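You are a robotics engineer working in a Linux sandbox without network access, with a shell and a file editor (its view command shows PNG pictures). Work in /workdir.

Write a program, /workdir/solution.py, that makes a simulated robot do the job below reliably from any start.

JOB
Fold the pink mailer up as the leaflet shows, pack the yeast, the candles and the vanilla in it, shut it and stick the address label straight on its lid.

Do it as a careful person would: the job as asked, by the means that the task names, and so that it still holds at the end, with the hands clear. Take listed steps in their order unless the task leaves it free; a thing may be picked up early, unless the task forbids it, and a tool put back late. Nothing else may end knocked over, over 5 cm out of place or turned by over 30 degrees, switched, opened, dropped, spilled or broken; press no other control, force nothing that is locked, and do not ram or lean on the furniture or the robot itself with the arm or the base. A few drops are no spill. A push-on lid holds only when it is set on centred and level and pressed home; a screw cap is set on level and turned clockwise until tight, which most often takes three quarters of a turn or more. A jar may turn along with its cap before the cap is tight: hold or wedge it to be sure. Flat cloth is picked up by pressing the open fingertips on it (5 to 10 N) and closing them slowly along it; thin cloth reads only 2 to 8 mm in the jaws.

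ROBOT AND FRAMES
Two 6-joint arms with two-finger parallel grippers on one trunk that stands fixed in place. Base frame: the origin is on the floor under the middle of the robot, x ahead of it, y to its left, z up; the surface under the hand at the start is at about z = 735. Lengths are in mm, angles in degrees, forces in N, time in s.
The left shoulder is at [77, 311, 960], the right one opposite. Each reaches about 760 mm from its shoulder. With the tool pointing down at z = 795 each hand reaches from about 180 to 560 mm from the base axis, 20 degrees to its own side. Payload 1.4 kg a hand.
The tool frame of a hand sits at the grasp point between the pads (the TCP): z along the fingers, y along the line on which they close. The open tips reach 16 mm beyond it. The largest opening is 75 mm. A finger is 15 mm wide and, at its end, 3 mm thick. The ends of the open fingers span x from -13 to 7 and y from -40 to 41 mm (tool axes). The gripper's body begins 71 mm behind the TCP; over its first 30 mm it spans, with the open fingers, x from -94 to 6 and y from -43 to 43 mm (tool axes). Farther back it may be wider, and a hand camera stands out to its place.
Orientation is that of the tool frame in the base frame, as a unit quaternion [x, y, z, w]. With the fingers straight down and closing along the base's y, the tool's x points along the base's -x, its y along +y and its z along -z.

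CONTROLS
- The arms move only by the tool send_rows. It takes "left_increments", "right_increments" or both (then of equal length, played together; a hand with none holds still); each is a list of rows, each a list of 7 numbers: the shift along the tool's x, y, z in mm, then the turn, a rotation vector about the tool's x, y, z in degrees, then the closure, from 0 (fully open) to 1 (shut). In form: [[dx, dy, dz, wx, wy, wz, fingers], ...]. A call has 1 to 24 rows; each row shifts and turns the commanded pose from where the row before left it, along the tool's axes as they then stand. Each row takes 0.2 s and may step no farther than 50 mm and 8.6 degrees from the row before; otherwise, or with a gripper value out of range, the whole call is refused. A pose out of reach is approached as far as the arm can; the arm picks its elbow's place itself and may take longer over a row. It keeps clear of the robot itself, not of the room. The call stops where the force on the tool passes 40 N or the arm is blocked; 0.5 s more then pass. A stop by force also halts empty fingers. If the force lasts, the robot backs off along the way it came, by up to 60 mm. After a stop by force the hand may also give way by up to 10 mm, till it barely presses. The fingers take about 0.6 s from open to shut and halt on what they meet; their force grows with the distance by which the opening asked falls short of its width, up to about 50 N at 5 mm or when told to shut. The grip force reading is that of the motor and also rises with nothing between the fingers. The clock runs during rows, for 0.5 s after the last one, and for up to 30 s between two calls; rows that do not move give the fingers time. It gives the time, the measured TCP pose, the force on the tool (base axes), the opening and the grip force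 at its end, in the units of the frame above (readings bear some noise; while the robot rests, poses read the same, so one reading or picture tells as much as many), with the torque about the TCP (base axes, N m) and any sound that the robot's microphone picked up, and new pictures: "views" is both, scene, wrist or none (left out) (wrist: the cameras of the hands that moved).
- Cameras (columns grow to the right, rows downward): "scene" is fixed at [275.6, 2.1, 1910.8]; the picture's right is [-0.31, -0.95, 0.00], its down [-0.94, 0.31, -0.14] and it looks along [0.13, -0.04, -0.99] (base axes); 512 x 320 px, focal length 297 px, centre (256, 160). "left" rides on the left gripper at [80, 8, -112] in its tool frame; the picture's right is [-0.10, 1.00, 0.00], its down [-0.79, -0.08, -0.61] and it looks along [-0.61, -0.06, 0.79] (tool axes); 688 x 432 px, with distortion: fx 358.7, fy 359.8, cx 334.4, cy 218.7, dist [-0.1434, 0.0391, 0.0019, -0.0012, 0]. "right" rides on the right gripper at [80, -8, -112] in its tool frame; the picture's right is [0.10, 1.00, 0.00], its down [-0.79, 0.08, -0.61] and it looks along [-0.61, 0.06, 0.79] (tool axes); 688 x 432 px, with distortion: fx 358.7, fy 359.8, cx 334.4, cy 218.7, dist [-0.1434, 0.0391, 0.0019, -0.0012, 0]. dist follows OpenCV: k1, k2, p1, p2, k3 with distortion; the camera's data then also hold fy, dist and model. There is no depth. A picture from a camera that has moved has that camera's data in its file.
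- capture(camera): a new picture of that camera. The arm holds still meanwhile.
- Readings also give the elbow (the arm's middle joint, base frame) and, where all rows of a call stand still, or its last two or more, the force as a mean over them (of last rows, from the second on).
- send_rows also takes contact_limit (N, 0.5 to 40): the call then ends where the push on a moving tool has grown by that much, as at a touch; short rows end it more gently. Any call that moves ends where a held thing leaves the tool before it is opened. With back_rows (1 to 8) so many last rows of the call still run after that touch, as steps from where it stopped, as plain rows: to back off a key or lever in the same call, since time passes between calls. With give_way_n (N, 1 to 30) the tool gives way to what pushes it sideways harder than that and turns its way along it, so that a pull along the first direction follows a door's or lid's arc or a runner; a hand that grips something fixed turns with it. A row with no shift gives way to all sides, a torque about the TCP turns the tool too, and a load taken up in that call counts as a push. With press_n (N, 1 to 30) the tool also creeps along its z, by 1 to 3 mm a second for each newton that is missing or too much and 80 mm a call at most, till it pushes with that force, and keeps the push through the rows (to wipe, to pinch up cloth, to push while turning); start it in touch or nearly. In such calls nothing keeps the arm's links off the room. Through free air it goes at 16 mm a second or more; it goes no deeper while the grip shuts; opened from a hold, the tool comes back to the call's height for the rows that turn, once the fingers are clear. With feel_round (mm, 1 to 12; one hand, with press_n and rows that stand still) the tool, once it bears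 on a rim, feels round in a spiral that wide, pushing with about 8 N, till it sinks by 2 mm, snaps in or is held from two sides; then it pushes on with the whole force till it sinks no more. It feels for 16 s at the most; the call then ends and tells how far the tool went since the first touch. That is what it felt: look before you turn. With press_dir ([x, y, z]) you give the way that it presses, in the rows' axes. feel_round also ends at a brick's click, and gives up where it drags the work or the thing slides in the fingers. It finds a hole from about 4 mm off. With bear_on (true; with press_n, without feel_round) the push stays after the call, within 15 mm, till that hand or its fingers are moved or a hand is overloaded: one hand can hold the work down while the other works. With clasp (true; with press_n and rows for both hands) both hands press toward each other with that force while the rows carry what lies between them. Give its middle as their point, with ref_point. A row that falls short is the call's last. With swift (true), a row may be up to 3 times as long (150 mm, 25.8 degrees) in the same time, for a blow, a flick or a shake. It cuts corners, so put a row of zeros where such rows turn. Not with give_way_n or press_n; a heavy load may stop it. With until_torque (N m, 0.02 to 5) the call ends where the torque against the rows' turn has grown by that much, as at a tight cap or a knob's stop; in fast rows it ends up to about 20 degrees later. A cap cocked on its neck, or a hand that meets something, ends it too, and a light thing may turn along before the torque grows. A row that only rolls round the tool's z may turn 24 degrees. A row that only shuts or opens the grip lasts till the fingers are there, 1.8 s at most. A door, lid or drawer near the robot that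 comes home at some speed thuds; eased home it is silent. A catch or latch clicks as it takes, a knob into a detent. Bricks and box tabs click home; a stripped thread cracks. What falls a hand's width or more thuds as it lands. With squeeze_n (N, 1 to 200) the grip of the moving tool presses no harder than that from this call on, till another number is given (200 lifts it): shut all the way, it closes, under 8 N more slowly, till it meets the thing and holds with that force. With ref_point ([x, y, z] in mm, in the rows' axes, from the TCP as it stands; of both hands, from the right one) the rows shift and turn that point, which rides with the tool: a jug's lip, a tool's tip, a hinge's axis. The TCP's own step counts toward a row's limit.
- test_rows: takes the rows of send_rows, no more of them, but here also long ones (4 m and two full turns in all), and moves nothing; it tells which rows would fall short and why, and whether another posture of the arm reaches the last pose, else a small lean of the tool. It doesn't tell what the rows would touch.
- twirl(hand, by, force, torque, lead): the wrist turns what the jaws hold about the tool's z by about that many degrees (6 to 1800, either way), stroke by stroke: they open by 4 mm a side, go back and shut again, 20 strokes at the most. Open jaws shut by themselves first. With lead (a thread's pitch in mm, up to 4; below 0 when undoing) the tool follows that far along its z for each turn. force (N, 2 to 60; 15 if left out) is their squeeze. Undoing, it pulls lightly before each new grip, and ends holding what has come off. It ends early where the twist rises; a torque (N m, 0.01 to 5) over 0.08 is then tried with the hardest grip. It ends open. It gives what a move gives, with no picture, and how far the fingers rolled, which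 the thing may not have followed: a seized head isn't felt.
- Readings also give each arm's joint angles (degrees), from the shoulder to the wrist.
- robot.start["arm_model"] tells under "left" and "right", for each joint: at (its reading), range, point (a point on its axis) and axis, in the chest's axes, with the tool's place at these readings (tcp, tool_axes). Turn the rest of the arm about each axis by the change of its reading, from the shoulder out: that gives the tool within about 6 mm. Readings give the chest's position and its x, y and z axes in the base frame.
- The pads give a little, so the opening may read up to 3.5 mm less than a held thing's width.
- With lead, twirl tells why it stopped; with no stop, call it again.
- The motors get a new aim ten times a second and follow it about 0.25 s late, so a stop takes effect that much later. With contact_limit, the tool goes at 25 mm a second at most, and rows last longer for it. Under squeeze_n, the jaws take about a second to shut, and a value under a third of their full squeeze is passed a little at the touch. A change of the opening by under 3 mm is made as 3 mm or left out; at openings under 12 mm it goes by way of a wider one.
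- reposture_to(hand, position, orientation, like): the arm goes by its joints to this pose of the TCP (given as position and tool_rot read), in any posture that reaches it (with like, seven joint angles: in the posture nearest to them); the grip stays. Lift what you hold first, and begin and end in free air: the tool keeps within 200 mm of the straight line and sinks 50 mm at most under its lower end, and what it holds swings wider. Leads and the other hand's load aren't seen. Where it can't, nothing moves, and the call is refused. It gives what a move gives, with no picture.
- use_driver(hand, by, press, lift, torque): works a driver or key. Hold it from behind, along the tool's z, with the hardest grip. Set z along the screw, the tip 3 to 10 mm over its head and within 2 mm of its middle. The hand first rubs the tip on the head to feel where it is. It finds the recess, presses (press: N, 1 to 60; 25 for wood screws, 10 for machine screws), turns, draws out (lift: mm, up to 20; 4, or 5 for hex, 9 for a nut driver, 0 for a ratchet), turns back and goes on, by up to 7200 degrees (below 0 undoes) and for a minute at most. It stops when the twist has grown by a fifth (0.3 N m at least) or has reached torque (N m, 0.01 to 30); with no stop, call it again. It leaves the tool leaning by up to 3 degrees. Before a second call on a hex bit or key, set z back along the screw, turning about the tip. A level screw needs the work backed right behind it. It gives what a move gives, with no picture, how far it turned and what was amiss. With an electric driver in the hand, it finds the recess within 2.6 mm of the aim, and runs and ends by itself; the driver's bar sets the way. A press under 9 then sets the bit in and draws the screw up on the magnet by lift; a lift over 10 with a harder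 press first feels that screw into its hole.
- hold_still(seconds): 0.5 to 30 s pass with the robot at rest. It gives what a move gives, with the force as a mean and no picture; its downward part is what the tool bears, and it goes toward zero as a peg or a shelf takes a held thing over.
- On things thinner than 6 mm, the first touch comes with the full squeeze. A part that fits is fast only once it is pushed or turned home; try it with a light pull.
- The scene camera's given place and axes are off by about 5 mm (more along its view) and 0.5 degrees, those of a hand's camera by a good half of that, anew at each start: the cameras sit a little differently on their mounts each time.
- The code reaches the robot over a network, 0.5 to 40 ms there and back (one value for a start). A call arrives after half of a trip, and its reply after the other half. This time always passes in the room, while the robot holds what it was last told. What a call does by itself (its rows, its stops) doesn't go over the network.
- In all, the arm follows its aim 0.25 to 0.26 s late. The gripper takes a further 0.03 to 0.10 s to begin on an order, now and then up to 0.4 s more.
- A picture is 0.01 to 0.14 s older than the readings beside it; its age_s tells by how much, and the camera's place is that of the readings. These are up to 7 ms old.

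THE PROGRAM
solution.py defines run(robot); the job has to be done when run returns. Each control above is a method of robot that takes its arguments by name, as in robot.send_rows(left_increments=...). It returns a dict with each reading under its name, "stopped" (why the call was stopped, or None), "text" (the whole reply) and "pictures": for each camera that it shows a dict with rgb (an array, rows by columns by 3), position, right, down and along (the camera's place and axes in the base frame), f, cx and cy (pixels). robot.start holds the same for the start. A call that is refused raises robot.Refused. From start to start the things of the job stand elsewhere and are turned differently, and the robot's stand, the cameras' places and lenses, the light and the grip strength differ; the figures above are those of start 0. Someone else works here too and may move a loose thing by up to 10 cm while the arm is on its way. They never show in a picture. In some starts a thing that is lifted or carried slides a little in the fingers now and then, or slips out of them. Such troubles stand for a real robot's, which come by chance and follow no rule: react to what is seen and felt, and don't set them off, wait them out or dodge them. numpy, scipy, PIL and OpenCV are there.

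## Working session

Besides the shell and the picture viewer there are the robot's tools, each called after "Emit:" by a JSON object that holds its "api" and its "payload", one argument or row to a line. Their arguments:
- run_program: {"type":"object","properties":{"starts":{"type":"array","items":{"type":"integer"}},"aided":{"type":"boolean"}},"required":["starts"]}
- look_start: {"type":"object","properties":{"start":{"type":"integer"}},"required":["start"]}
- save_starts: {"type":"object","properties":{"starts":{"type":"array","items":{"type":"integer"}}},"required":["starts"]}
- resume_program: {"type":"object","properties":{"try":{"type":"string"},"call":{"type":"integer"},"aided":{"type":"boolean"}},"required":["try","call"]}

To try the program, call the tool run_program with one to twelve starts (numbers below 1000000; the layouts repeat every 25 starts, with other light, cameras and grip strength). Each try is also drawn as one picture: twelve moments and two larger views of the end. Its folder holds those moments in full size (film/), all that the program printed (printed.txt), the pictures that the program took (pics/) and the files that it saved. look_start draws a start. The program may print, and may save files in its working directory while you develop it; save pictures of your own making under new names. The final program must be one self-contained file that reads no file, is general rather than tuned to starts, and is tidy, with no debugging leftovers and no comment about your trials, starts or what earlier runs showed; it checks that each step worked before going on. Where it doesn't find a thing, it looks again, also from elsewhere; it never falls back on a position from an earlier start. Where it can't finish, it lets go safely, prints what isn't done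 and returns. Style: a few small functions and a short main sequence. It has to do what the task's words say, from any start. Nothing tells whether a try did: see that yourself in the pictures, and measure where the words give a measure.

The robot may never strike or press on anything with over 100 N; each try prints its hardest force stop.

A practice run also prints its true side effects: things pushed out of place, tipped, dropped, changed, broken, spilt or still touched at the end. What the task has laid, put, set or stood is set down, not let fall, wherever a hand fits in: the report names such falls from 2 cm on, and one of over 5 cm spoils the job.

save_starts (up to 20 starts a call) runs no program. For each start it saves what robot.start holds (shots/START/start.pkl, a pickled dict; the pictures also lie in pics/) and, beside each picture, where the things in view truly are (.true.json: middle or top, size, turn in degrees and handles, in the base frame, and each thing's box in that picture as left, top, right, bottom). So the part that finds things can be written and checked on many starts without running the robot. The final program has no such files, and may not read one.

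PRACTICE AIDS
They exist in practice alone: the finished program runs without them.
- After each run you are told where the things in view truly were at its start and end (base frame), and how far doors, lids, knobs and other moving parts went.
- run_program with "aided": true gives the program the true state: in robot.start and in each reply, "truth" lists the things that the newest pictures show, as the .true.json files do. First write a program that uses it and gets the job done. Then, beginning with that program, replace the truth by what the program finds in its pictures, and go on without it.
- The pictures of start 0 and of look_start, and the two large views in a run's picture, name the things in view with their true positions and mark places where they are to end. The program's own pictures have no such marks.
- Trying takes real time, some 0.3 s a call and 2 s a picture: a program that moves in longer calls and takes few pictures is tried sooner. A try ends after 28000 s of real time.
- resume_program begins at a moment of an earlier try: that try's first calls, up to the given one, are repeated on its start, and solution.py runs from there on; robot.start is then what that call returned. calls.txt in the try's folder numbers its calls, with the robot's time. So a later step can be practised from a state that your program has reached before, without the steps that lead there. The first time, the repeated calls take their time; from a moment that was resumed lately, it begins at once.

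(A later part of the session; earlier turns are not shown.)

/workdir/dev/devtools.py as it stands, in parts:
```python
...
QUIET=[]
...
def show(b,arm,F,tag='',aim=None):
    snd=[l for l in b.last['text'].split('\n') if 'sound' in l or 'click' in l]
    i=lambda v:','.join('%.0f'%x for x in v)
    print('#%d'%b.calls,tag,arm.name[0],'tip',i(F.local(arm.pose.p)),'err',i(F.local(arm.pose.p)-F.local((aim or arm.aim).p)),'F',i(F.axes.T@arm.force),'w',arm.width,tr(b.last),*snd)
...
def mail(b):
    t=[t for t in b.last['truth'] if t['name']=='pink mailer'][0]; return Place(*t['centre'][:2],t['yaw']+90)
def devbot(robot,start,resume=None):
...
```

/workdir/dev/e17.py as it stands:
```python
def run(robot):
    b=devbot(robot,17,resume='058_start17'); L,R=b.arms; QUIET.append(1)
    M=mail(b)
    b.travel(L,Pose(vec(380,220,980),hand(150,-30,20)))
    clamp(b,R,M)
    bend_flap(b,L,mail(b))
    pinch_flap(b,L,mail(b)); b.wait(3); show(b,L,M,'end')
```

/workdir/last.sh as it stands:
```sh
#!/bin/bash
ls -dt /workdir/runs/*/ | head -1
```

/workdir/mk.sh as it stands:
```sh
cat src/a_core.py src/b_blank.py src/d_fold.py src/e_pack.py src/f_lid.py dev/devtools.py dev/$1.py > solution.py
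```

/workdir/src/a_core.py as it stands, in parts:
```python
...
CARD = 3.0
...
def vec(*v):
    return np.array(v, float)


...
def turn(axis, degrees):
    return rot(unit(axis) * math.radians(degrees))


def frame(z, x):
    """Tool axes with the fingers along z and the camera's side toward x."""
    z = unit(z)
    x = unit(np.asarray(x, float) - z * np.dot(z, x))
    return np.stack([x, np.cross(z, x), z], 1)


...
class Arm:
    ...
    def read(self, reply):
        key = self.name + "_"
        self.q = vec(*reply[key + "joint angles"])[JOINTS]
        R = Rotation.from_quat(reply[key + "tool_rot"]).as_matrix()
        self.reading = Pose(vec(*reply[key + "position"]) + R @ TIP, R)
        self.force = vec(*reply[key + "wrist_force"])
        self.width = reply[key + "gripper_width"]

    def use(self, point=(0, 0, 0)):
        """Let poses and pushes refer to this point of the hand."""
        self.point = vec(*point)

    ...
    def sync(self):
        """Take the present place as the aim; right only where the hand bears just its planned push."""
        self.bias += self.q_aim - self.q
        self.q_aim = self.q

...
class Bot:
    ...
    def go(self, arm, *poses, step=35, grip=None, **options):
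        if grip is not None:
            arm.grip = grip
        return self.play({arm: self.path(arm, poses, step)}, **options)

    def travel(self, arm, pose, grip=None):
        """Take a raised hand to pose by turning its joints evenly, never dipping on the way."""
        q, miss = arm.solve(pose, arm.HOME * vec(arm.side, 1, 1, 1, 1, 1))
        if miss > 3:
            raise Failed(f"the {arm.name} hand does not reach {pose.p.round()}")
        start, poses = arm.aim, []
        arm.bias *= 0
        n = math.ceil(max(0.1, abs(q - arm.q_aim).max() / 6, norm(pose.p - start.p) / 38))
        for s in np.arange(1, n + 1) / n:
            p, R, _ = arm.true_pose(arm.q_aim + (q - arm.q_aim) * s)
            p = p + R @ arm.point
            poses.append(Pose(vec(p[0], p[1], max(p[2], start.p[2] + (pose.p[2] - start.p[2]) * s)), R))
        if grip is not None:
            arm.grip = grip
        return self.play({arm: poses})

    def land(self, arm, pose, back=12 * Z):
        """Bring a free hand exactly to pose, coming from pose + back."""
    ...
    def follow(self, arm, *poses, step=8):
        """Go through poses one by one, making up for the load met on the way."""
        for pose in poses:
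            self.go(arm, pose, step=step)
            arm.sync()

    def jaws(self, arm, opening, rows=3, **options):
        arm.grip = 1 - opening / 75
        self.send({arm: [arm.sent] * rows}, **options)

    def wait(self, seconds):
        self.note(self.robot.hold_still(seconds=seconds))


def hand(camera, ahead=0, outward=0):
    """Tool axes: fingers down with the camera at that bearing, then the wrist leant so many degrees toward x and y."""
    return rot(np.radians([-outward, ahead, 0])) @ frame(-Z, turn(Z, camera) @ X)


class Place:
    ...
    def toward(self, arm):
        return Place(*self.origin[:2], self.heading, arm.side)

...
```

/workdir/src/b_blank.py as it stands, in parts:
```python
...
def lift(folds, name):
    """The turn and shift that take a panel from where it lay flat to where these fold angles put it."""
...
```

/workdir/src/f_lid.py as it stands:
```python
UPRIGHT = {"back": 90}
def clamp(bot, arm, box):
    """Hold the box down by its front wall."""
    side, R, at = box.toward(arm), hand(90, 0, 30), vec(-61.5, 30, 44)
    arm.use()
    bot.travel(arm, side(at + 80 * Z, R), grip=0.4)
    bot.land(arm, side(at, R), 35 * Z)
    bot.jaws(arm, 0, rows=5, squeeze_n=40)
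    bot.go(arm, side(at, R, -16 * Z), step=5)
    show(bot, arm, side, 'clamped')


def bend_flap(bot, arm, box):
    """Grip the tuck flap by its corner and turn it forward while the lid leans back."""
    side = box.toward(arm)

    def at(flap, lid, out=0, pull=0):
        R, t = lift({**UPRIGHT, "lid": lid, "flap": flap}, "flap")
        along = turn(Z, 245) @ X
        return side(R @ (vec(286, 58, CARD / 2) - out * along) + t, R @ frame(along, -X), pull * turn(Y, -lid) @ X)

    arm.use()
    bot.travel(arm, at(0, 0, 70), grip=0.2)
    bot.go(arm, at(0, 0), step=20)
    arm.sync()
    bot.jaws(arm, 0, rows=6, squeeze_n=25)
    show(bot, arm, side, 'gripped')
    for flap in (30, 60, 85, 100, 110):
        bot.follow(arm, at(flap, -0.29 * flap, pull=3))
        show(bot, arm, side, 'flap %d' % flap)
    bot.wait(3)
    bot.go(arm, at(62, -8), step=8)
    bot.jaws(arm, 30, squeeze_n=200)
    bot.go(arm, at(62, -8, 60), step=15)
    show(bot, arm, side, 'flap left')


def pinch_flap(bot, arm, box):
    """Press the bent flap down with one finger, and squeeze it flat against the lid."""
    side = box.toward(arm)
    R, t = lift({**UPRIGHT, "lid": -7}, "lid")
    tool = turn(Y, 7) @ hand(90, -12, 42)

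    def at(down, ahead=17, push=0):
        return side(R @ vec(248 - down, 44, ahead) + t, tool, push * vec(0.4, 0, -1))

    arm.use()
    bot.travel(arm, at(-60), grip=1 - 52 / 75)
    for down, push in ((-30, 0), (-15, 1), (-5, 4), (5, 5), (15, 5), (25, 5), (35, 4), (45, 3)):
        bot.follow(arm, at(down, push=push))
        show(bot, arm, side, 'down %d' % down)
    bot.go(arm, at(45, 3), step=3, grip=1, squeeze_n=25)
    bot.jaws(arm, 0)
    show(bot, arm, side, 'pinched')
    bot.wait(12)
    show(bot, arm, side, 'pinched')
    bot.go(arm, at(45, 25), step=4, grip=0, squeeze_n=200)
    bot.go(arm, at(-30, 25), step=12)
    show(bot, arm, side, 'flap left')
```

Emit:
{"api": "resume_program", "payload": {
  "try": "058_start17",
  "call": 279,
  "aided": true
}}

```text
start 17: the program crashed; ended at 579 s after 32 calls; force stops 0; side effects: mo box front is still touched; mo box flap is still touched; picture: runs/060_start17/film.png
truly, at the start (base frame, mm): pink mailer middle [386.0, -38.0, 736.0], turned -91.0 degrees; yeast middle [507.0, 184.0, 745.0], turned 140.0 degrees; pink mailer inside top [390.0, -38.0, 738.0], turned -91.0 degrees; candles middle [479.0, 285.0, 744.0], turned 82.0 degrees; vanilla middle [474.0, 392.0, 744.0], turned 102.0 degrees; address label middle [432.0, -404.0, 810.0], turned -98.0 degrees; pink mailer left inner wall middle [389.0, 170.0, 736.0], turned to 0.0 degrees (shut 90.0, open 0.0); pink mailer left wall top middle [388.0, 133.0, 736.0], turned to 0.0 degrees (shut 90.0, open 0.0); pink mailer left outer wall middle [388.0, 95.0, 736.0], turned to 0.0 degrees (shut 90.0, open 0.0); pink mailer left front ear middle [293.0, 86.0, 736.0], turned to -0.0 degrees (shut 90.0, open 0.0);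 pink mailer left back ear middle [482.0, 83.0, 736.0], turned to 0.0 degrees (shut 90.0, open 0.0); label feeder middle [472.0, -409.0, 772.0], turned -98.0 degrees; pink mailer left lid wing middle [578.0, 72.0, 736.0], turned to 0.0 degrees (shut 90.0, open 0.0); pink mailer front wall middle [290.0, -37.0, 736.0], turned to 0.0 degrees (shut 90.0, open 0.0); pink mailer back wall middle [482.0, -40.0, 736.0], turned to -0.0 degrees (shut 90.0, open 0.0); pink mailer right inner wall middle [383.0, -246.0, 736.0], turned to 0.0 degrees (shut 90.0, open 0.0)
truly, at the end (base frame, mm): pink mailer middle [430.0, -34.0, 737.0], turned -86.0 degrees; yeast middle [511.0, 185.0, 745.0], turned 140.0 degrees; candles middle [479.0, 285.0, 744.0], turned 82.0 degrees; vanilla middle [474.0, 392.0, 744.0], turned 102.0 degrees; address label middle [432.0, -404.0, 810.0], turned -98.0 degrees; pink mailer front wall middle [368.0, -39.0, 771.0], turned to 88.1 degrees (shut 90.0, open 0.0); pink mailer right front ear middle [403.0, -132.0, 771.0], turned to 89.5 degrees (shut 90.0, open 0.0); pink mailer right inner wall middle [437.0, -125.0, 771.0], turned to 87.9 degrees (shut 90.0, open 0.0); pink mailer right wall top middle [438.0, -129.0, 806.0], turned to 91.5 degrees (shut 90.0, open 0.0); pink mailer right outer wall middle [438.0, -133.0, 771.0], turned to 89.6 degrees (shut 90.0, open 0.0); pink mailer tuck flap middle [474.0, -31.0, 942.0], turned to 61.5 degrees (shut 90.0, open 0.0); pink mailer lid middle [496.0, -29.0, 865.0], turned to -4.1 degrees (shut 90.0, open 0.0); pink mailer left lid wing middle [488.0, 83.0, 866.0], turned to -1.4 degrees (shut 90.0, open 0.0); pink mailer back wall middle [492.0, -30.0, 771.0], turned to 90.3 degrees (shut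 90.0, open 0.0); pink mailer left front ear middle [388.0, 58.0, 771.0], turned to 89.5 degrees (shut 90.0, open 0.0); pink mailer left inner wall middle [423.0, 57.0, 772.0], turned to 88.5 degrees (shut 90.0, open 0.0)
truly, parts that move: pink mailer left inner wall turns from 90 (shut) to 0 (open) degrees: 0 at the start, 0 to 88.5 on the way, 88.5 at the end; pink mailer left wall top turns from 90 (shut) to 0 (open) degrees: 0 at the start, 0 to 91.1 on the way, 91 at the end; pink mailer left outer wall turns from 90 (shut) to 0 (open) degrees: 0 at the start, 0 to 89.6 on the way, 89.6 at the end; pink mailer left front ear turns from 90 (shut) to 0 (open) degrees: -0 at the start, -0 to 89.6 on the way, 89.5 at the end; pink mailer left back ear turns from 90 (shut) to 0 (open) degrees: 0 at the start, 0 to 0 on the way, 0 at the end; pink mailer left lid wing turns from 90 (shut) to 0 (open) degrees: 0 at the start, -1.4 to 0 on the way, -1.4 at the end; pink mailer front wall turns from 90 (shut) to 0 (open) degrees: 0 at the start, 0 to 90.4 on the way, 88.1 at the end; pink mailer back wall turns from 90 (shut) to 0 (open) degrees: -0 at the start, -0 to 91.1 on the way, 90.3 at the end
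Traceback (most recent call last):
  File "solution.py", line 718, in run
    pinch_flap(b,L,mail(b)); b.wait(3); show(b,L,M,'end')
    ~~~~~~~~~~^^^^^^^^^^^^^
  File "solution.py", line 652, in pinch_flap
    bot.go(arm, at(45, 25), step=4, grip=0, squeeze_n=200)
    ~~~~~~^^^^^^^^^^^^^^^^^^^^^^^^^^^^^^^^^^^^^^^^^^^^^^^^
  File "solution.py", line 237, in go
    return self.play({arm: self.path(arm, poses, step)}, **options)
           ~~~~~~~~~^^^^^^^^^^^^^^^^^^^^^^^^^^^^^^^^^^^^^^^^^^^^^^^
  File "solution.py", line 225, in play
    self.send({arm: [arm.command(pose) for pose in poses] for arm, poses in paths.items()}, **options)
    ~~~~~~~~~^^^^^^^^^^^^^^^^^^^^^^^^^^^^^^^^^^^^^^^^^^^^^^^^^^^^^^^^^^^^^^^^^^^^^^^^^^^^^^^^^^^^^^^^^
  File "solution.py", line 222, in send
    raise Failed(stop or "a pose was out of reach")
<run_path>.Failed: stopped in row 6 (left hand): the arm was blocked; the commanded pose is now the measured one
```

```bash
cd /workdir && cat $(./last.sh)/log.txt; tail -3 $(./last.sh)/printed.txt
```

```text
resume 506.6 506.6
#285 clamped r tip -60,31,47 err 2,1,3 F -2,0,21 w 2.7 M427,-33,737 y2 t0
#288 gripped l tip 62,57,217 err 1,-0,-3 F -0,0,1 w 2.3 M427,-33,737 y2 t0
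#289 flap 30 l tip 62,60,216 err 0,-0,1 F 0,-1,-0 w 2.5 M427,-33,737 y2 t0 flap=20
#290 flap 60 l tip 68,58,208 err 0,-0,1 F -1,1,2 w 2.5 M427,-33,736 y2 t0 flap=50 lid=-6
#291 flap 85 l tip 78,60,198 err 0,0,-0 F -3,1,1 w 2.3 M427,-33,736 y2 t0 B=85 flap=75 lid=-11
#292 flap 100 l tip 83,58,191 err -0,0,-1 F -2,1,2 w 2.3 M427,-33,736 y2 t0 B=85 flap=91 lid=-14
#293 flap 110 l tip 88,59,186 err -0,-0,0 F -4,3,3 w 2.3 M427,-33,736 y2 t0 B=85 flap=102 lid=-16
   TEXT the right forearm leant on something, up to 21 N
   TEXT the right forearm leant on something, up to 18 N
#297 flap left l tip 27,110,225 err 1,-3,0 F 2,-1,0 w 30.1 M428,-32,736 y3 t0 flap=65
#299 down -30 l tip 68,43,216 err 0,-0,1 F 2,-1,1 w 51.8 M428,-32,737 y3 t0 flap=66 lid=-4
#300 down -15 l tip 64,43,204 err -1,-1,-0 F 4,-1,1 w 51.8 M428,-32,737 y3 t0 flap=66 lid=3
#301 down -5 l tip 64,45,194 err 0,-0,0 F 1,2,7 w 51.8 M428,-32,736 y3 t0 flap=58 lid=10
#302 down 5 l tip 62,45,193 err -0,-0,-0 F 1,2,11 w 51.8 M428,-32,736 y3 t0 flap=58 lid=11
#303 down 15 l tip 60,44,191 err 0,-0,1 F -0,6,17 w 52.0 M428,-32,736 y3 t0 flap=57 lid=13
#304 down 25 l tip 60,44,190 err 0,0,0 F -3,11,23 w 52.0 M428,-32,736 y3 t0 flap=57 lid=13
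#305 down 35 l tip 84,39,187 err 0,0,-0 F -2,9,24 w 51.5 M432,-36,736 y1 t0 flap=64 lid=6
#306 down 45 l tip 107,33,178 err 0,-0,-0 F 2,6,23 w 50.9 M432,-36,736 y1 t0 flap=64 lid=-6
   TEXT the right forearm leant on something, up to 8 N
   TEXT the right forearm leant on something, up to 8 N
#308 pinched l tip 90,28,162 err 21,-16,20 F 7,2,20 w 0.0 M432,-36,736 y1 t0 flap=65 lid=-7
   TEXT the right forearm leant on something, up to 7 N
#309 pinched l tip 90,28,162 err 21,-16,20 F 7,3,20 w 0.0 M432,-36,736 y1 t0 flap=65 lid=-7
   TEXT the right forearm leant on something, up to 19 N
   TEXT stopped in row 6 (left hand): the arm was blocked; the commanded pose is now the measured one
  File "solution.py", line 222, in send
    raise Failed(stop or "a pose was out of reach")
<run_path>.Failed: stopped in row 6 (left hand): the arm was blocked; the commanded pose is now the measured one
```

View /workdir/runs/060_start17/film.png

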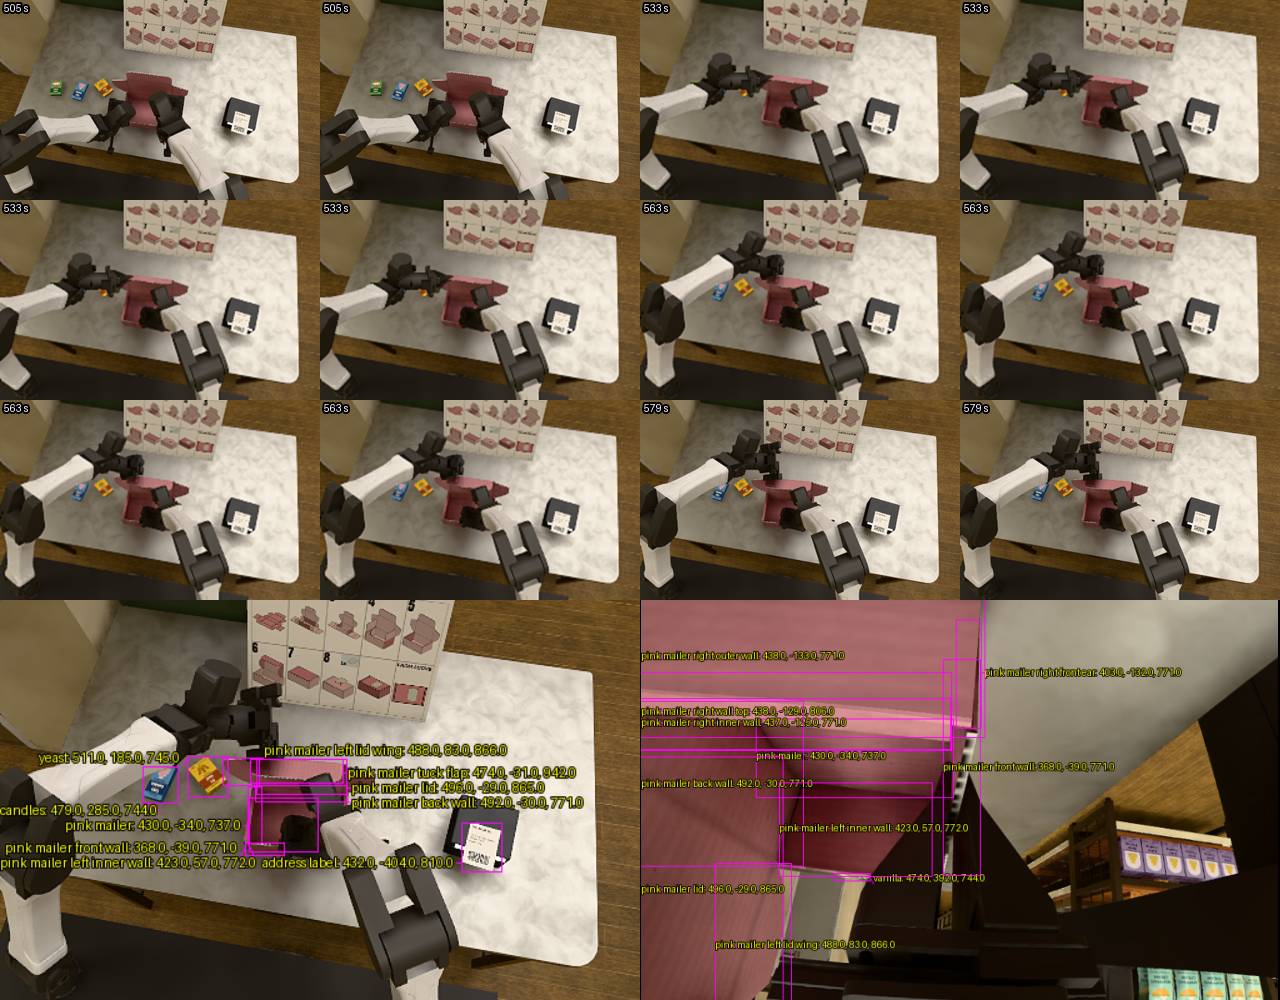

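```bash
cd /workdir && python3 - <<'E'
s=open('src/f_lid.py').read()
s=s.replace('hand(90, 0, 30), vec(-61.5, 30, 44)','hand(90, 0, 48), vec(-61.5, 45, 46)')
s=s.replace('''    bot.go(arm, at(0, 0), step=20)
    arm.sync()
''','''    bot.land(arm, at(0, 0), at(0, 0, 25).p - at(0, 0).p)
''')
s=s.replace('''    for flap in (30, 60, 85, 100, 110):
        bot.follow(arm, at(flap, -0.29 * flap, pull=3))''','''    for flap in (30, 60, 90, 110, 122):
        bot.follow(arm, at(flap, -0.36 * flap, pull=3))''')
s=s.replace("at(62, -8), step=8","at(72, -16), step=8").replace("at(62, -8, 60)","at(72, -16, 60)")
open('src/f_lid.py','w').write(s)
s=open('dev/e17.py').read()
s=s.replace("    pinch_flap(b,L,mail(b)); b.wait(3); show(b,L,M,'end')","    b.wait(3); show(b,L,M,'end')")
open('dev/e17.py','w').write(s)
E
sh mk.sh e17; python3 dev/dry.py 058_start17 278
```

```text
dry ok, t=539 calls 296
```

Emit:
{"api": "resume_program", "payload": {
  "try": "058_start17",
  "call": 279,
  "aided": true
}}

```text
start 17: the program ran to its end; ended at 551 s after 22 calls; force stops 0; side effects: mo box front is still touched; picture: runs/061_start17/film.png
truly, at the start (base frame, mm): pink mailer middle [386.0, -38.0, 736.0], turned -91.0 degrees; yeast middle [507.0, 184.0, 745.0], turned 140.0 degrees; pink mailer inside top [390.0, -38.0, 738.0], turned -91.0 degrees; candles middle [479.0, 285.0, 744.0], turned 82.0 degrees; vanilla middle [474.0, 392.0, 744.0], turned 102.0 degrees; address label middle [432.0, -404.0, 810.0], turned -98.0 degrees; pink mailer left inner wall middle [389.0, 170.0, 736.0], turned to 0.0 degrees (shut 90.0, open 0.0); pink mailer left wall top middle [388.0, 133.0, 736.0], turned to 0.0 degrees (shut 90.0, open 0.0); pink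 mailer left outer wall middle [388.0, 95.0, 736.0], turned to 0.0 degrees (shut 90.0, open 0.0); pink mailer left front ear middle [293.0, 86.0, 736.0], turned to -0.0 degrees (shut 90.0, open 0.0); pink mailer left back ear middle [482.0, 83.0, 736.0], turned to 0.0 degrees (shut 90.0, open 0.0); label feeder middle [472.0, -409.0, 772.0], turned -98.0 degrees; pink mailer left lid wing middle [578.0, 72.0, 736.0], turned to 0.0 degrees (shut 90.0, open 0.0); pink mailer front wall middle [290.0, -37.0, 736.0], turned to 0.0 degrees (shut 90.0, open 0.0); pink mailer back wall middle [482.0, -40.0, 736.0], turned to -0.0 degrees (shut 90.0, open 0.0); pink mailer right inner wall middle [383.0, -246.0, 736.0], turned to 0.0 degrees (shut 90.0, open 0.0)
truly, at the end (base frame, mm): pink mailer middle [424.0, -33.0, 737.0], turned -87.0 degrees; yeast middle [511.0, 185.0, 745.0], turned 140.0 degrees; pink mailer inside top [428.0, -32.0, 738.0], turned -87.0 degrees; candles middle [479.0, 285.0, 744.0], turned 82.0 degrees; address label middle [432.0, -404.0, 810.0], turned -98.0 degrees; pink mailer front wall middle [363.0, -35.0, 771.0], turned to 91.1 degrees (shut 90.0, open 0.0); pink mailer right inner wall middle [428.0, -124.0, 771.0], turned to 87.8 degrees (shut 90.0, open 0.0); pink mailer right wall top middle [428.0, -128.0, 805.0], turned to 91.6 degrees (shut 90.0, open 0.0); pink mailer right outer wall middle [429.0, -131.0, 771.0], turned to 89.6 degrees (shut 90.0, open 0.0); pink mailer left lid wing middle [496.0, 84.0, 864.0], turned to -1.3 degrees (shut 90.0, open 0.0); pink mailer tuck flap middle [489.0, -30.0, 941.0], turned to 66.5 degrees (shut 90.0, open 0.0); pink mailer back wall middle [486.0, -30.0, 771.0], turned to 89.4 degrees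 (shut 90.0, open 0.0); pink mailer left wall top middle [420.0, 62.0, 805.0], turned to 91.0 degrees (shut 90.0, open 0.0); pink mailer left front ear middle [387.0, 61.0, 769.0], turned to 89.6 degrees (shut 90.0, open 0.0); pink mailer lid middle [500.0, -29.0, 864.0], turned to -12.7 degrees (shut 90.0, open 0.0); pink mailer left inner wall middle [420.0, 59.0, 771.0], turned to 88.4 degrees (shut 90.0, open 0.0)
truly, parts that move: pink mailer left inner wall turns from 90 (shut) to 0 (open) degrees: 0 at the start, 0 to 88.4 on the way, 88.4 at the end; pink mailer left wall top turns from 90 (shut) to 0 (open) degrees: 0 at the start, 0 to 91.1 on the way, 91 at the end; pink mailer left outer wall turns from 90 (shut) to 0 (open) degrees: 0 at the start, 0 to 89.6 on the way, 89.6 at the end; pink mailer left front ear turns from 90 (shut) to 0 (open) degrees: -0 at the start, -0 to 89.6 on the way, 89.6 at the end; pink mailer left back ear turns from 90 (shut) to 0 (open) degrees: 0 at the start, 0 to 0 on the way, 0 at the end; pink mailer left lid wing turns from 90 (shut) to 0 (open) degrees: 0 at the start, -1.4 to 0 on the way, -1.3 at the end; pink mailer front wall turns from 90 (shut) to 0 (open) degrees: 0 at the start, 0 to 91.1 on the way, 91.1 at the end; pink mailer back wall turns from 90 (shut) to 0 (open) degrees: -0 at the start, -0 to 90 on the way, 89.4 at the end
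```

```bash
cd /workdir && cat $(./last.sh)/log.txt; tail -3 $(./last.sh)/printed.txt
```

```text
resume 506.6 506.6
#285 clamped r tip -64,46,44 err -2,1,-2 F -1,1,15 w 2.5 M424,-33,736 y3 t0
#290 gripped l tip 63,56,225 err 2,-2,-1 F -1,1,2 w 2.3 M424,-33,736 y3 t0
#291 flap 30 l tip 69,59,223 err -0,0,0 F 1,1,0 w 2.5 M424,-33,736 y3 t0 flap=23 lid=-3
#292 flap 60 l tip 80,58,213 err 0,0,-0 F -3,-0,3 w 2.5 M424,-33,736 y3 t0 B=85 flap=54 lid=-11
#293 flap 90 l tip 93,57,195 err 0,-0,0 F -2,1,3 w 2.5 M424,-33,736 y3 t0 B=85 flap=85 lid=-22
#294 flap 110 l tip 102,56,180 err 0,-0,0 F -2,0,5 w 2.3 M424,-33,736 y3 t0 B=85 flap=106 lid=-28
#295 flap 122 l tip 108,58,172 err 0,-0,1 F -4,0,5 w 2.3 M424,-33,736 y3 t0 B=85 flap=117 lid=-32
#299 flap left l tip 39,114,206 err -2,2,-13 F 2,-1,-0 w 30.4 M424,-33,737 y3 t0 flap=66 lid=-13
#300 end l tip 34,116,206 err -2,2,-13 F 2,-1,0 w 30.4 M424,-33,737 y3 t0 flap=66 lid=-13
```

```bash
cd /workdir && python3 - <<'E'
s=open('src/f_lid.py').read()
s=s.replace('''    bot.go(arm, at(72, -16), step=8)
''','''    arm.bias *= 0
    bot.go(arm, at(96, -24), step=8)
''').replace("at(72, -16, 60)","at(96, -24, 60)")
a=s.index('def pinch_flap')
s=s[:a]+'''def pinch_flap(bot, arm, box):
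    """Press the bent flap down with one finger, and squeeze it flat against the lid."""
    side = box.toward(arm)
    R, t = lift({**UPRIGHT, "lid": -12}, "lid")
    tool = turn(Y, 12) @ hand(90, -12, 42)

    def at(down, ahead=18, push=0):
        return side(R @ vec(248 - down, 44, ahead) + t, tool, push * vec(0.4, 0, -1))

    arm.use()
    bot.travel(arm, at(-50), grip=1 - 56 / 75)
    for down, push in ((-25, 0), (-10, 1), (0, 4), (10, 5), (20, 5), (32, 4), (45, 3)):
        bot.follow(arm, at(down, push=push))
        show(bot, arm, side, 'down %d' % down, at(down))
    bot.go(arm, at(45, 3), step=3, grip=1, squeeze_n=25)
    bot.jaws(arm, 0)
    show(bot, arm, side, 'pinched')
    bot.wait(12)
    show(bot, arm, side, 'pinched')
    arm.bias *= 0
    bot.go(arm, at(45, 25), step=4, grip=0, squeeze_n=200)
    bot.go(arm, at(-30, 25), step=12)
    show(bot, arm, side, 'flap left')
'''
open('src/f_lid.py','w').write(s)
E
cat > dev/e17.py <<'E'
def run(robot):
    b=devbot(robot,17,resume='061_start17'); L,R=b.arms; QUIET.append(1)
    side=mail(b)
    def at(flap, lid, out=0, pull=0):
        R, t = lift({**UPRIGHT, "lid": lid, "flap": flap}, "flap")
        along = turn(Z, 245) @ X
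        return side(R @ (vec(286, 58, CARD / 2) - out * along) + t, R @ frame(along, -X), pull * turn(Y, -lid) @ X)
    L.bias*=0
    b.go(L,at(96,-24),step=8); show(b,L,side); b.jaws(L,30,squeeze_n=200); b.go(L,at(96,-24,60),step=15); show(b,L,side)
    pinch_flap(b,L,mail(b)); b.wait(3); show(b,L,side,'end')
E
sh mk.sh e17; python3 dev/dry.py 061_start17 296; grep -n hold runs/061_start17/calls.txt | tail -2
```

```text
dry ok, t=579 calls 313
297:297 541.8 s hold_still
301:301 550.5 s hold_still
```

Emit:
{"api": "resume_program", "payload": {
  "try": "061_start17",
  "call": 297,
  "aided": true
}}

```text
start 17: the program ran to its end; ended at 582 s after 17 calls; force stops 0; side effects: mo box front is still touched; picture: runs/062_start17/film.png
truly, at the start (base frame, mm): pink mailer middle [386.0, -38.0, 736.0], turned -91.0 degrees; yeast middle [507.0, 184.0, 745.0], turned 140.0 degrees; pink mailer inside top [390.0, -38.0, 738.0], turned -91.0 degrees; candles middle [479.0, 285.0, 744.0], turned 82.0 degrees; vanilla middle [474.0, 392.0, 744.0], turned 102.0 degrees; address label middle [432.0, -404.0, 810.0], turned -98.0 degrees; pink mailer left inner wall middle [389.0, 170.0, 736.0], turned to 0.0 degrees (shut 90.0, open 0.0); pink mailer left wall top middle [388.0, 133.0, 736.0], turned to 0.0 degrees (shut 90.0, open 0.0); pink mailer left outer wall middle [388.0, 95.0, 736.0], turned to 0.0 degrees (shut 90.0, open 0.0); pink mailer left front ear middle [293.0, 86.0, 736.0], turned to -0.0 degrees (shut 90.0, open 0.0); pink mailer left back ear middle [482.0, 83.0, 736.0], turned to 0.0 degrees (shut 90.0, open 0.0); label feeder middle [472.0, -409.0, 772.0], turned -98.0 degrees; pink mailer left lid wing middle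 [578.0, 72.0, 736.0], turned to 0.0 degrees (shut 90.0, open 0.0); pink mailer front wall middle [290.0, -37.0, 736.0], turned to 0.0 degrees (shut 90.0, open 0.0); pink mailer back wall middle [482.0, -40.0, 736.0], turned to -0.0 degrees (shut 90.0, open 0.0); pink mailer right inner wall middle [383.0, -246.0, 736.0], turned to 0.0 degrees (shut 90.0, open 0.0)
truly, at the end (base frame, mm): pink mailer middle [425.0, -34.0, 737.0], turned -88.0 degrees; yeast middle [511.0, 185.0, 745.0], turned 140.0 degrees; pink mailer inside top [429.0, -33.0, 738.0], turned -88.0 degrees; candles middle [479.0, 285.0, 744.0], turned 82.0 degrees; vanilla middle [474.0, 392.0, 744.0], turned 102.0 degrees; address label middle [432.0, -404.0, 810.0], turned -98.0 degrees; pink mailer tuck flap middle [508.0, -31.0, 951.0], turned to 31.8 degrees (shut 90.0, open 0.0); pink mailer front wall middle [364.0, -36.0, 771.0], turned to 91.1 degrees (shut 90.0, open 0.0); pink mailer right inner wall middle [428.0, -125.0, 771.0], turned to 87.8 degrees (shut 90.0, open 0.0); pink mailer right wall top middle [429.0, -129.0, 805.0], turned to 91.6 degrees (shut 90.0, open 0.0); pink mailer right outer wall middle [429.0, -132.0, 771.0], turned to 89.6 degrees (shut 90.0, open 0.0); pink mailer lid middle [502.0, -31.0, 864.0], turned to -13.9 degrees (shut 90.0, open 0.0); pink mailer left lid wing middle [499.0, 82.0, 864.0], turned to -1.3 degrees (shut 90.0, open 0.0); pink mailer back wall middle [487.0, -31.0, 771.0], turned to 89.4 degrees (shut 90.0, open 0.0); pink mailer left front ear middle [389.0, 60.0, 769.0], turned to 89.6 degrees (shut 90.0, open 0.0); pink mailer left inner wall middle [422.0, 58.0, 771.0], turned to 88.4 degrees (shut 90.0, open 0.0)
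truly, parts that move: pink mailer left inner wall turns from 90 (shut) to 0 (open) degrees: 0 at the start, 0 to 88.4 on the way, 88.4 at the end; pink mailer left wall top turns from 90 (shut) to 0 (open) degrees: 0 at the start, 0 to 91.1 on the way, 91 at the end; pink mailer left outer wall turns from 90 (shut) to 0 (open) degrees: 0 at the start, 0 to 89.6 on the way, 89.6 at the end; pink mailer left front ear turns from 90 (shut) to 0 (open) degrees: -0 at the start, -0 to 89.6 on the way, 89.6 at the end; pink mailer left back ear turns from 90 (shut) to 0 (open) degrees: 0 at the start, 0 to 0 on the way, 0 at the end; pink mailer left lid wing turns from 90 (shut) to 0 (open) degrees: 0 at the start, -1.4 to 0 on the way, -1.3 at the end; pink mailer front wall turns from 90 (shut) to 0 (open) degrees: 0 at the start, 0 to 91.1 on the way, 91.1 at the end; pink mailer back wall turns from 90 (shut) to 0 (open) degrees: -0 at the start, -0 to 90.8 on the way, 89.4 at the end
```

```bash
cd /workdir && cat $(./last.sh)/log.txt; tail -3 $(./last.sh)/printed.txt
```

```text
resume 541.8 541.8
#297  l tip 74,57,191 err 1,-1,2 F 1,-2,0 w 2.5 M424,-33,736 y3 t0 flap=94 lid=-20
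#299  l tip 48,112,190 err -1,0,-8 F -0,-0,-1 w 30.4 M424,-33,737 y3 t0 flap=66 lid=-12
#301 down -25 l tip 75,44,203 err 0,-0,-11 F 3,1,1 w 56.3 M425,-33,737 y2 t0 flap=53 lid=-16
#302 down -10 l tip 72,46,194 err -0,2,-5 F 5,-2,1 w 56.3 M425,-33,737 y2 t0 flap=53 lid=-16
#303 down 0 l tip 72,52,179 err 2,8,-10 F 3,-1,0 w 56.3 M425,-33,737 y2 t0 flap=53 lid=-15
#304 down 10 l tip 69,48,174 err 1,4,-6 F -0,-0,-1 w 56.5 M425,-33,737 y2 t0 flap=53 lid=-14
#305 down 20 l tip 66,45,168 err 0,1,-2 F 4,-3,-0 w 56.5 M425,-33,737 y2 t0 flap=53 lid=-13
#306 down 32 l tip 64,41,163 err 1,-3,5 F 3,-1,0 w 56.5 M425,-33,737 y2 t0 flap=53 lid=-13
#307 down 45 l tip 62,40,154 err 1,-4,9 F -1,0,1 w 56.5 M425,-33,736 y2 t0 flap=55 lid=-12
#309 pinched l tip 84,38,165 err 9,-6,23 F -2,6,7 w 8.8 M425,-33,736 y2 t0 flap=23 lid=-13
#310 pinched l tip 71,38,167 err -4,-6,25 F -1,5,8 w 3.6 M425,-34,736 y2 t0 flap=7 lid=-4
#312 flap left l tip 68,45,212 err -2,1,-8 F -5,2,-2 w 75.1 M425,-34,737 y2 t0 flap=32 lid=-14
#313 end l tip 68,45,212 err -1,1,-8 F -2,1,-0 w 75.1 M425,-34,737 y2 t0 flap=32 lid=-14
```

```bash
cd /workdir && python3 - <<'E'
s=open('src/f_lid.py').read()
s=s.replace('''    def at(down, ahead=18, push=0):
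        return side(R @ vec(248 - down, 44, ahead) + t, tool, push * vec(0.4, 0, -1))

    arm.use()
    bot.travel(arm, at(-50), grip=1 - 56 / 75)
    for down, push in ((-25, 0), (-10, 1), (0, 4), (10, 5), (20, 5), (32, 4), (45, 3)):
        bot.follow(arm, at(down, push=push))
        show(bot, arm, side, 'down %d' % down, at(down))
''','''    def at(down, ahead=18, push=0, y=44):
        return side(R @ vec(248 - down, y, ahead) + t, tool, push * vec(0.4, 0, -1))

    arm.use()
    bot.travel(arm, at(-55, y=115), grip=1 - 56 / 75)
    arm.sync()
    bot.go(arm, at(-55))
    arm.sync()
    for down, push in ((-28, 0), (-12, 2), (0, 4), (10, 5), (20, 5), (32, 4), (45, 3), (45, 3)):
        bot.follow(arm, at(down, push=push))
        show(bot, arm, side, 'down %d' % down, at(down))
''')
open('src/f_lid.py','w').write(s)
E
sh mk.sh e17; python3 dev/dry.py 061_start17 296
```

```text
dry ok, t=581 calls 315
```

Emit:
{"api": "resume_program", "payload": {
  "try": "061_start17",
  "call": 297,
  "aided": true
}}

```text
start 17: the program ran to its end; ended at 586 s after 19 calls; force stops 0; side effects: mo box front is still touched; mo box flap is still touched; picture: runs/063_start17/film.png
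truly, at the start (base frame, mm): pink mailer middle [386.0, -38.0, 736.0], turned -91.0 degrees; yeast middle [507.0, 184.0, 745.0], turned 140.0 degrees; pink mailer inside top [390.0, -38.0, 738.0], turned -91.0 degrees; candles middle [479.0, 285.0, 744.0], turned 82.0 degrees; vanilla middle [474.0, 392.0, 744.0], turned 102.0 degrees; address label middle [432.0, -404.0, 810.0], turned -98.0 degrees; pink mailer left inner wall middle [389.0, 170.0, 736.0], turned to 0.0 degrees (shut 90.0, open 0.0); pink mailer left wall top middle [388.0, 133.0, 736.0], turned to 0.0 degrees (shut 90.0, open 0.0); pink mailer left outer wall middle [388.0, 95.0, 736.0], turned to 0.0 degrees (shut 90.0, open 0.0); pink mailer left front ear middle [293.0, 86.0, 736.0], turned to -0.0 degrees (shut 90.0, open 0.0); pink mailer left back ear middle [482.0, 83.0, 736.0], turned to 0.0 degrees (shut 90.0, open 0.0); label feeder middle [472.0, -409.0, 772.0], turned -98.0 degrees; pink mailer left lid wing middle [578.0, 72.0, 736.0], turned to 0.0 degrees (shut 90.0, open 0.0); pink mailer front wall middle [290.0, -37.0, 736.0], turned to 0.0 degrees (shut 90.0, open 0.0); pink mailer back wall middle [482.0, -40.0, 736.0], turned to -0.0 degrees (shut 90.0, open 0.0); pink mailer right inner wall middle [383.0, -246.0, 736.0], turned to 0.0 degrees (shut 90.0, open 0.0)
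truly, at the end (base frame, mm): pink mailer middle [428.0, -35.0, 737.0], turned -88.0 degrees; yeast middle [511.0, 185.0, 745.0], turned 140.0 degrees; pink mailer inside top [432.0, -35.0, 738.0], turned -88.0 degrees; candles middle [479.0, 285.0, 744.0], turned 82.0 degrees; vanilla middle [474.0, 392.0, 744.0], turned 102.0 degrees; address label middle [432.0, -404.0, 810.0], turned -98.0 degrees; pink mailer tuck flap middle [480.0, -33.0, 940.0], turned to 67.2 degrees (shut 90.0, open 0.0); pink mailer front wall middle [367.0, -37.0, 771.0], turned to 90.6 degrees (shut 90.0, open 0.0); pink mailer right inner wall middle [431.0, -126.0, 771.0], turned to 87.8 degrees (shut 90.0, open 0.0); pink mailer right wall top middle [431.0, -130.0, 805.0], turned to 91.6 degrees (shut 90.0, open 0.0); pink mailer right outer wall middle [431.0, -133.0, 771.0], turned to 89.6 degrees (shut 90.0, open 0.0); pink mailer right back ear middle [465.0, -129.0, 770.0], turned to 89.5 degrees (shut 90.0, open 0.0); pink mailer lid middle [498.0, -32.0, 865.0], turned to -7.3 degrees (shut 90.0, open 0.0); pink mailer left lid wing middle [494.0, 80.0, 865.0], turned to 1.0 degrees (shut 90.0, open 0.0); pink mailer back wall middle [490.0, -33.0, 771.0], turned to 89.4 degrees (shut 90.0, open 0.0); pink mailer left inner wall middle [425.0, 57.0, 771.0], turned to 88.4 degrees (shut 90.0, open 0.0)
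truly, parts that move: pink mailer left inner wall turns from 90 (shut) to 0 (open) degrees: 0 at the start, 0 to 88.4 on the way, 88.4 at the end; pink mailer left wall top turns from 90 (shut) to 0 (open) degrees: 0 at the start, 0 to 91 on the way, 91 at the end; pink mailer left outer wall turns from 90 (shut) to 0 (open) degrees: 0 at the start, 0 to 0 on the way, 0 at the end; pink mailer left front ear turns from 90 (shut) to 0 (open) degrees: -0 at the start, -0 to -0 on the way, -0 at the end; pink mailer left back ear turns from 90 (shut) to 0 (open) degrees: 0 at the start, 0 to 89.5 on the way, 89.5 at the end; pink mailer left lid wing turns from 90 (shut) to 0 (open) degrees: 0 at the start, -1.3 to 1 on the way, 1 at the end; pink mailer front wall turns from 90 (shut) to 0 (open) degrees: 0 at the start, 0 to 91.1 on the way, 90.6 at the end; pink mailer back wall turns from 90 (shut) to 0 (open) degrees: -0 at the start, -0 to 91.1 on the way, 89.4 at the end
```

```bash
cd /workdir && cat $(./last.sh)/log.txt; tail -3 $(./last.sh)/printed.txt
```

```text
resume 541.8 541.8
#297  l tip 74,56,191 err 1,-2,2 F 1,-2,0 w 2.5 M424,-33,736 y3 t0 flap=94 lid=-20
#299  l tip 48,112,190 err -1,-0,-8 F -1,0,0 w 30.4 M424,-33,737 y3 t0 flap=66 lid=-12
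#302 down -28 l tip 78,44,217 err 3,0,1 F 3,-1,1 w 56.3 M424,-33,737 y3 t0 flap=69 lid=-10
#303 down -12 l tip 79,46,202 err 6,2,1 F 3,-1,2 w 56.3 M424,-33,736 y3 t0 flap=74 lid=-2
#304 down 0 l tip 74,45,195 err 5,1,6 F 4,1,8 w 56.3 M424,-33,736 y3 t0 flap=94
#305 down 10 l tip 67,45,190 err -0,1,11 F -2,2,7 w 56.5 M424,-33,736 y3 t0 flap=107 lid=3
#306 down 20 l tip 49,50,135 err -17,6,-34 F -3,0,3 w 56.5 M424,-33,736 y3 t0 flap=126 lid=-6
#307 down 32 l tip 52,49,142 err -11,5,-15 F 1,-1,-0 w 56.9 M424,-33,737 y3 t0 flap=123 lid=-8
#308 down 45 l tip 53,48,143 err -7,4,-2 F 2,-0,-2 w 57.1 M424,-33,737 y3 t0 flap=124 lid=-8
#309 down 45 l tip 55,48,141 err -5,4,-3 F -4,5,-3 w 57.2 M425,-33,737 y3 t0 flap=124 lid=-8
#311 pinched l tip 64,46,142 err -12,2,0 F -3,4,-5 w 57.1 M426,-34,737 y2 t1 flap=126 lid=-10
#312 pinched l tip 64,46,142 err -11,2,1 F -3,2,-4 w 56.9 M427,-34,737 y2 t1 flap=126 lid=-10
#314 flap left l tip 66,42,212 err -3,-2,-7 F -4,1,-1 w 74.9 M428,-35,737 y2 t0 flap=67 lid=-7
#315 end l tip 66,42,212 err -3,-2,-7 F -2,1,-1 w 74.9 M428,-35,737 y2 t0 flap=67 lid=-7
```

```bash
cd /workdir && python3 - <<'E'
s=open('src/f_lid.py').read()
a=s.index('    for down, push in (('); b=s.index("    show(bot, arm, side, 'pinched')")
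s=s[:a]+'''    for down, ahead, push, opening in ((-28, 18, 0, 56), (-12, 20, 2, 56), (0, 22, 5, 56), (10, 22, 6, 46), (20, 20, 6, 38), (32, 16, 5, 32), (45, 10, 2, 26)):
        bot.go(arm, at(down, ahead, push), step=5, grip=1 - opening / 75, squeeze_n=25)
        if down < 5:
            arm.sync()
        show(bot, arm, side, 'down %d' % down, at(down, ahead))
    bot.go(arm, at(45, 3), step=3, grip=1)
    bot.jaws(arm, 0)
'''+s[b:]
open('src/f_lid.py','w').write(s)
E
cat > dev/e17.py <<'E'
def run(robot):
    b=devbot(robot,17,resume='061_start17'); L,R=b.arms; QUIET.append(1)
    side=mail(b)
    def at(flap, lid, out=0, pull=0):
        R, t = lift({**UPRIGHT, "lid": lid, "flap": flap}, "flap")
        along = turn(Z, 245) @ X
        return side(R @ (vec(286, 58, CARD / 2) - out * along) + t, R @ frame(along, -X), pull * turn(Y, -lid) @ X)
    L.bias*=0
    b.go(L,at(96,-24),step=8); show(b,L,side); b.jaws(L,30,squeeze_n=200); b.go(L,at(96,-24,60),step=15); show(b,L,side)
    pinch_flap(b,L,mail(b)); b.wait(3); show(b,L,side,'end'); b.wait(20); show(b,L,side,'end')
E
sh mk.sh e17; python3 dev/dry.py 061_start17 296
```

```text
dry ok, t=601 calls 315
```

Emit:
{"api": "resume_program", "payload": {
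  "try": "061_start17",
  "call": 297,
  "aided": true
}}

```text
start 17: the program ran to its end; ended at 605 s after 19 calls; force stops 0; side effects: mo box front is still touched; picture: runs/064_start17/film.png
truly, at the start (base frame, mm): pink mailer middle [386.0, -38.0, 736.0], turned -91.0 degrees; yeast middle [507.0, 184.0, 745.0], turned 140.0 degrees; pink mailer inside top [390.0, -38.0, 738.0], turned -91.0 degrees; candles middle [479.0, 285.0, 744.0], turned 82.0 degrees; vanilla middle [474.0, 392.0, 744.0], turned 102.0 degrees; address label middle [432.0, -404.0, 810.0], turned -98.0 degrees; pink mailer left inner wall middle [389.0, 170.0, 736.0], turned to 0.0 degrees (shut 90.0, open 0.0); pink mailer left wall top middle [388.0, 133.0, 736.0], turned to 0.0 degrees (shut 90.0, open 0.0); pink mailer left outer wall middle [388.0, 95.0, 736.0], turned to 0.0 degrees (shut 90.0, open 0.0); pink mailer left front ear middle [293.0, 86.0, 736.0], turned to -0.0 degrees (shut 90.0, open 0.0); pink mailer left back ear middle [482.0, 83.0, 736.0], turned to 0.0 degrees (shut 90.0, open 0.0); label feeder middle [472.0, -409.0, 772.0], turned -98.0 degrees; pink mailer left lid wing middle [578.0, 72.0, 736.0], turned to 0.0 degrees (shut 90.0, open 0.0); pink mailer front wall middle [290.0, -37.0, 736.0], turned to 0.0 degrees (shut 90.0, open 0.0); pink mailer back wall middle [482.0, -40.0, 736.0], turned to -0.0 degrees (shut 90.0, open 0.0); pink mailer right inner wall middle [383.0, -246.0, 736.0], turned to 0.0 degrees (shut 90.0, open 0.0)
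truly, at the end (base frame, mm): pink mailer middle [424.0, -33.0, 737.0], turned -87.0 degrees; yeast middle [511.0, 185.0, 745.0], turned 140.0 degrees; pink mailer inside top [428.0, -33.0, 738.0], turned -87.0 degrees; candles middle [479.0, 285.0, 744.0], turned 82.0 degrees; vanilla middle [474.0, 392.0, 744.0], turned 102.0 degrees; address label middle [432.0, -404.0, 810.0], turned -98.0 degrees; pink mailer front wall middle [364.0, -36.0, 771.0], turned to 91.1 degrees (shut 90.0, open 0.0); pink mailer tuck flap middle [479.0, -30.0, 923.0], turned to 101.2 degrees (shut 90.0, open 0.0); pink mailer right inner wall middle [428.0, -124.0, 771.0], turned to 87.9 degrees (shut 90.0, open 0.0); pink mailer right wall top middle [429.0, -128.0, 805.0], turned to 91.6 degrees (shut 90.0, open 0.0); pink mailer right outer wall middle [429.0, -131.0, 771.0], turned to 89.6 degrees (shut 90.0, open 0.0); pink mailer right back ear middle [462.0, -126.0, 770.0], turned to 89.6 degrees (shut 90.0, open 0.0); pink mailer lid middle [498.0, -30.0, 864.0], turned to -12.0 degrees (shut 90.0, open 0.0); pink mailer left lid wing middle [493.0, 83.0, 865.0], turned to -0.0 degrees (shut 90.0, open 0.0); pink mailer back wall middle [486.0, -30.0, 771.0], turned to 90.2 degrees (shut 90.0, open 0.0); pink mailer left inner wall middle [420.0, 58.0, 771.0], turned to 88.4 degrees (shut 90.0, open 0.0)
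truly, parts that move: pink mailer left inner wall turns from 90 (shut) to 0 (open) degrees: 0 at the start, 0 to 88.4 on the way, 88.4 at the end; pink mailer left wall top turns from 90 (shut) to 0 (open) degrees: 0 at the start, 0 to 91 on the way, 91 at the end; pink mailer left outer wall turns from 90 (shut) to 0 (open) degrees: 0 at the start, 0 to 0 on the way, 0 at the end; pink mailer left front ear turns from 90 (shut) to 0 (open) degrees: -0 at the start, -0 to -0 on the way, -0 at the end; pink mailer left back ear turns from 90 (shut) to 0 (open) degrees: 0 at the start, 0 to 89.6 on the way, 89.6 at the end; pink mailer left lid wing turns from 90 (shut) to 0 (open) degrees: 0 at the start, -1.3 to 0 on the way, -0 at the end; pink mailer front wall turns from 90 (shut) to 0 (open) degrees: 0 at the start, 0 to 91.1 on the way, 91.1 at the end; pink mailer back wall turns from 90 (shut) to 0 (open) degrees: -0 at the start, -0 to 91.1 on the way, 90.2 at the end
```

```bash
cd /workdir && cat $(./last.sh)/log.txt; tail -3 $(./last.sh)/printed.txt
```

```text
resume 541.8 541.8
#297  l tip 74,56,191 err 1,-2,2 F 1,-2,0 w 2.5 M424,-33,736 y3 t0 flap=94 lid=-20
#299  l tip 48,112,188 err -1,-0,-9 F 0,-0,-2 w 30.4 M424,-33,737 y3 t0 flap=66 lid=-12
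#302 down -28 l tip 78,45,216 err 2,1,-0 F 3,-1,1 w 56.3 M424,-33,737 y3 t0 flap=68 lid=-9
#303 down -12 l tip 76,45,202 err 5,1,1 F 3,-1,2 w 56.3 M424,-33,736 y3 t0 flap=78 lid=-4
#304 down 0 l tip 70,45,192 err 4,1,2 F 2,0,6 w 56.3 M424,-33,736 y3 t0 flap=104
#305 down 10 l tip 58,46,177 err -6,2,-3 F 0,-1,3 w 45.5 M424,-33,736 y3 t0 flap=122 lid=-9
#306 down 20 l tip 53,49,153 err -11,5,-17 F -0,0,3 w 38.0 M424,-33,736 y3 t0 flap=144 lid=-6
#307 down 32 l tip 53,50,141 err -12,6,-16 F -1,-0,4 w 31.3 M424,-33,736 y3 t0 flap=154 lid=-5
#308 down 45 l tip 56,49,136 err -12,5,-8 F 1,0,2 w 24.8 M424,-33,736 y3 t0 flap=160 lid=-5
#310 pinched l tip 59,47,135 err -16,3,-7 F -3,2,1 w 10.3 M424,-33,736 y3 t0 flap=172 lid=-3
#311 pinched l tip 59,47,135 err -16,3,-7 F -2,2,1 w 10.3 M424,-33,736 y3 t0 flap=172 lid=-3
#313 flap left l tip 69,43,213 err -0,-1,-7 F -3,1,-0 w 74.9 M424,-33,736 y3 t0 flap=101 lid=-12
#314 end l tip 69,43,213 err -0,-1,-6 F -2,0,-1 w 74.9 M424,-33,737 y3 t0 flap=101 lid=-12
#315 end l tip 69,43,213 err -0,-1,-6 F -2,0,-0 w 74.9 M424,-33,737 y3 t0 flap=101 lid=-12
```

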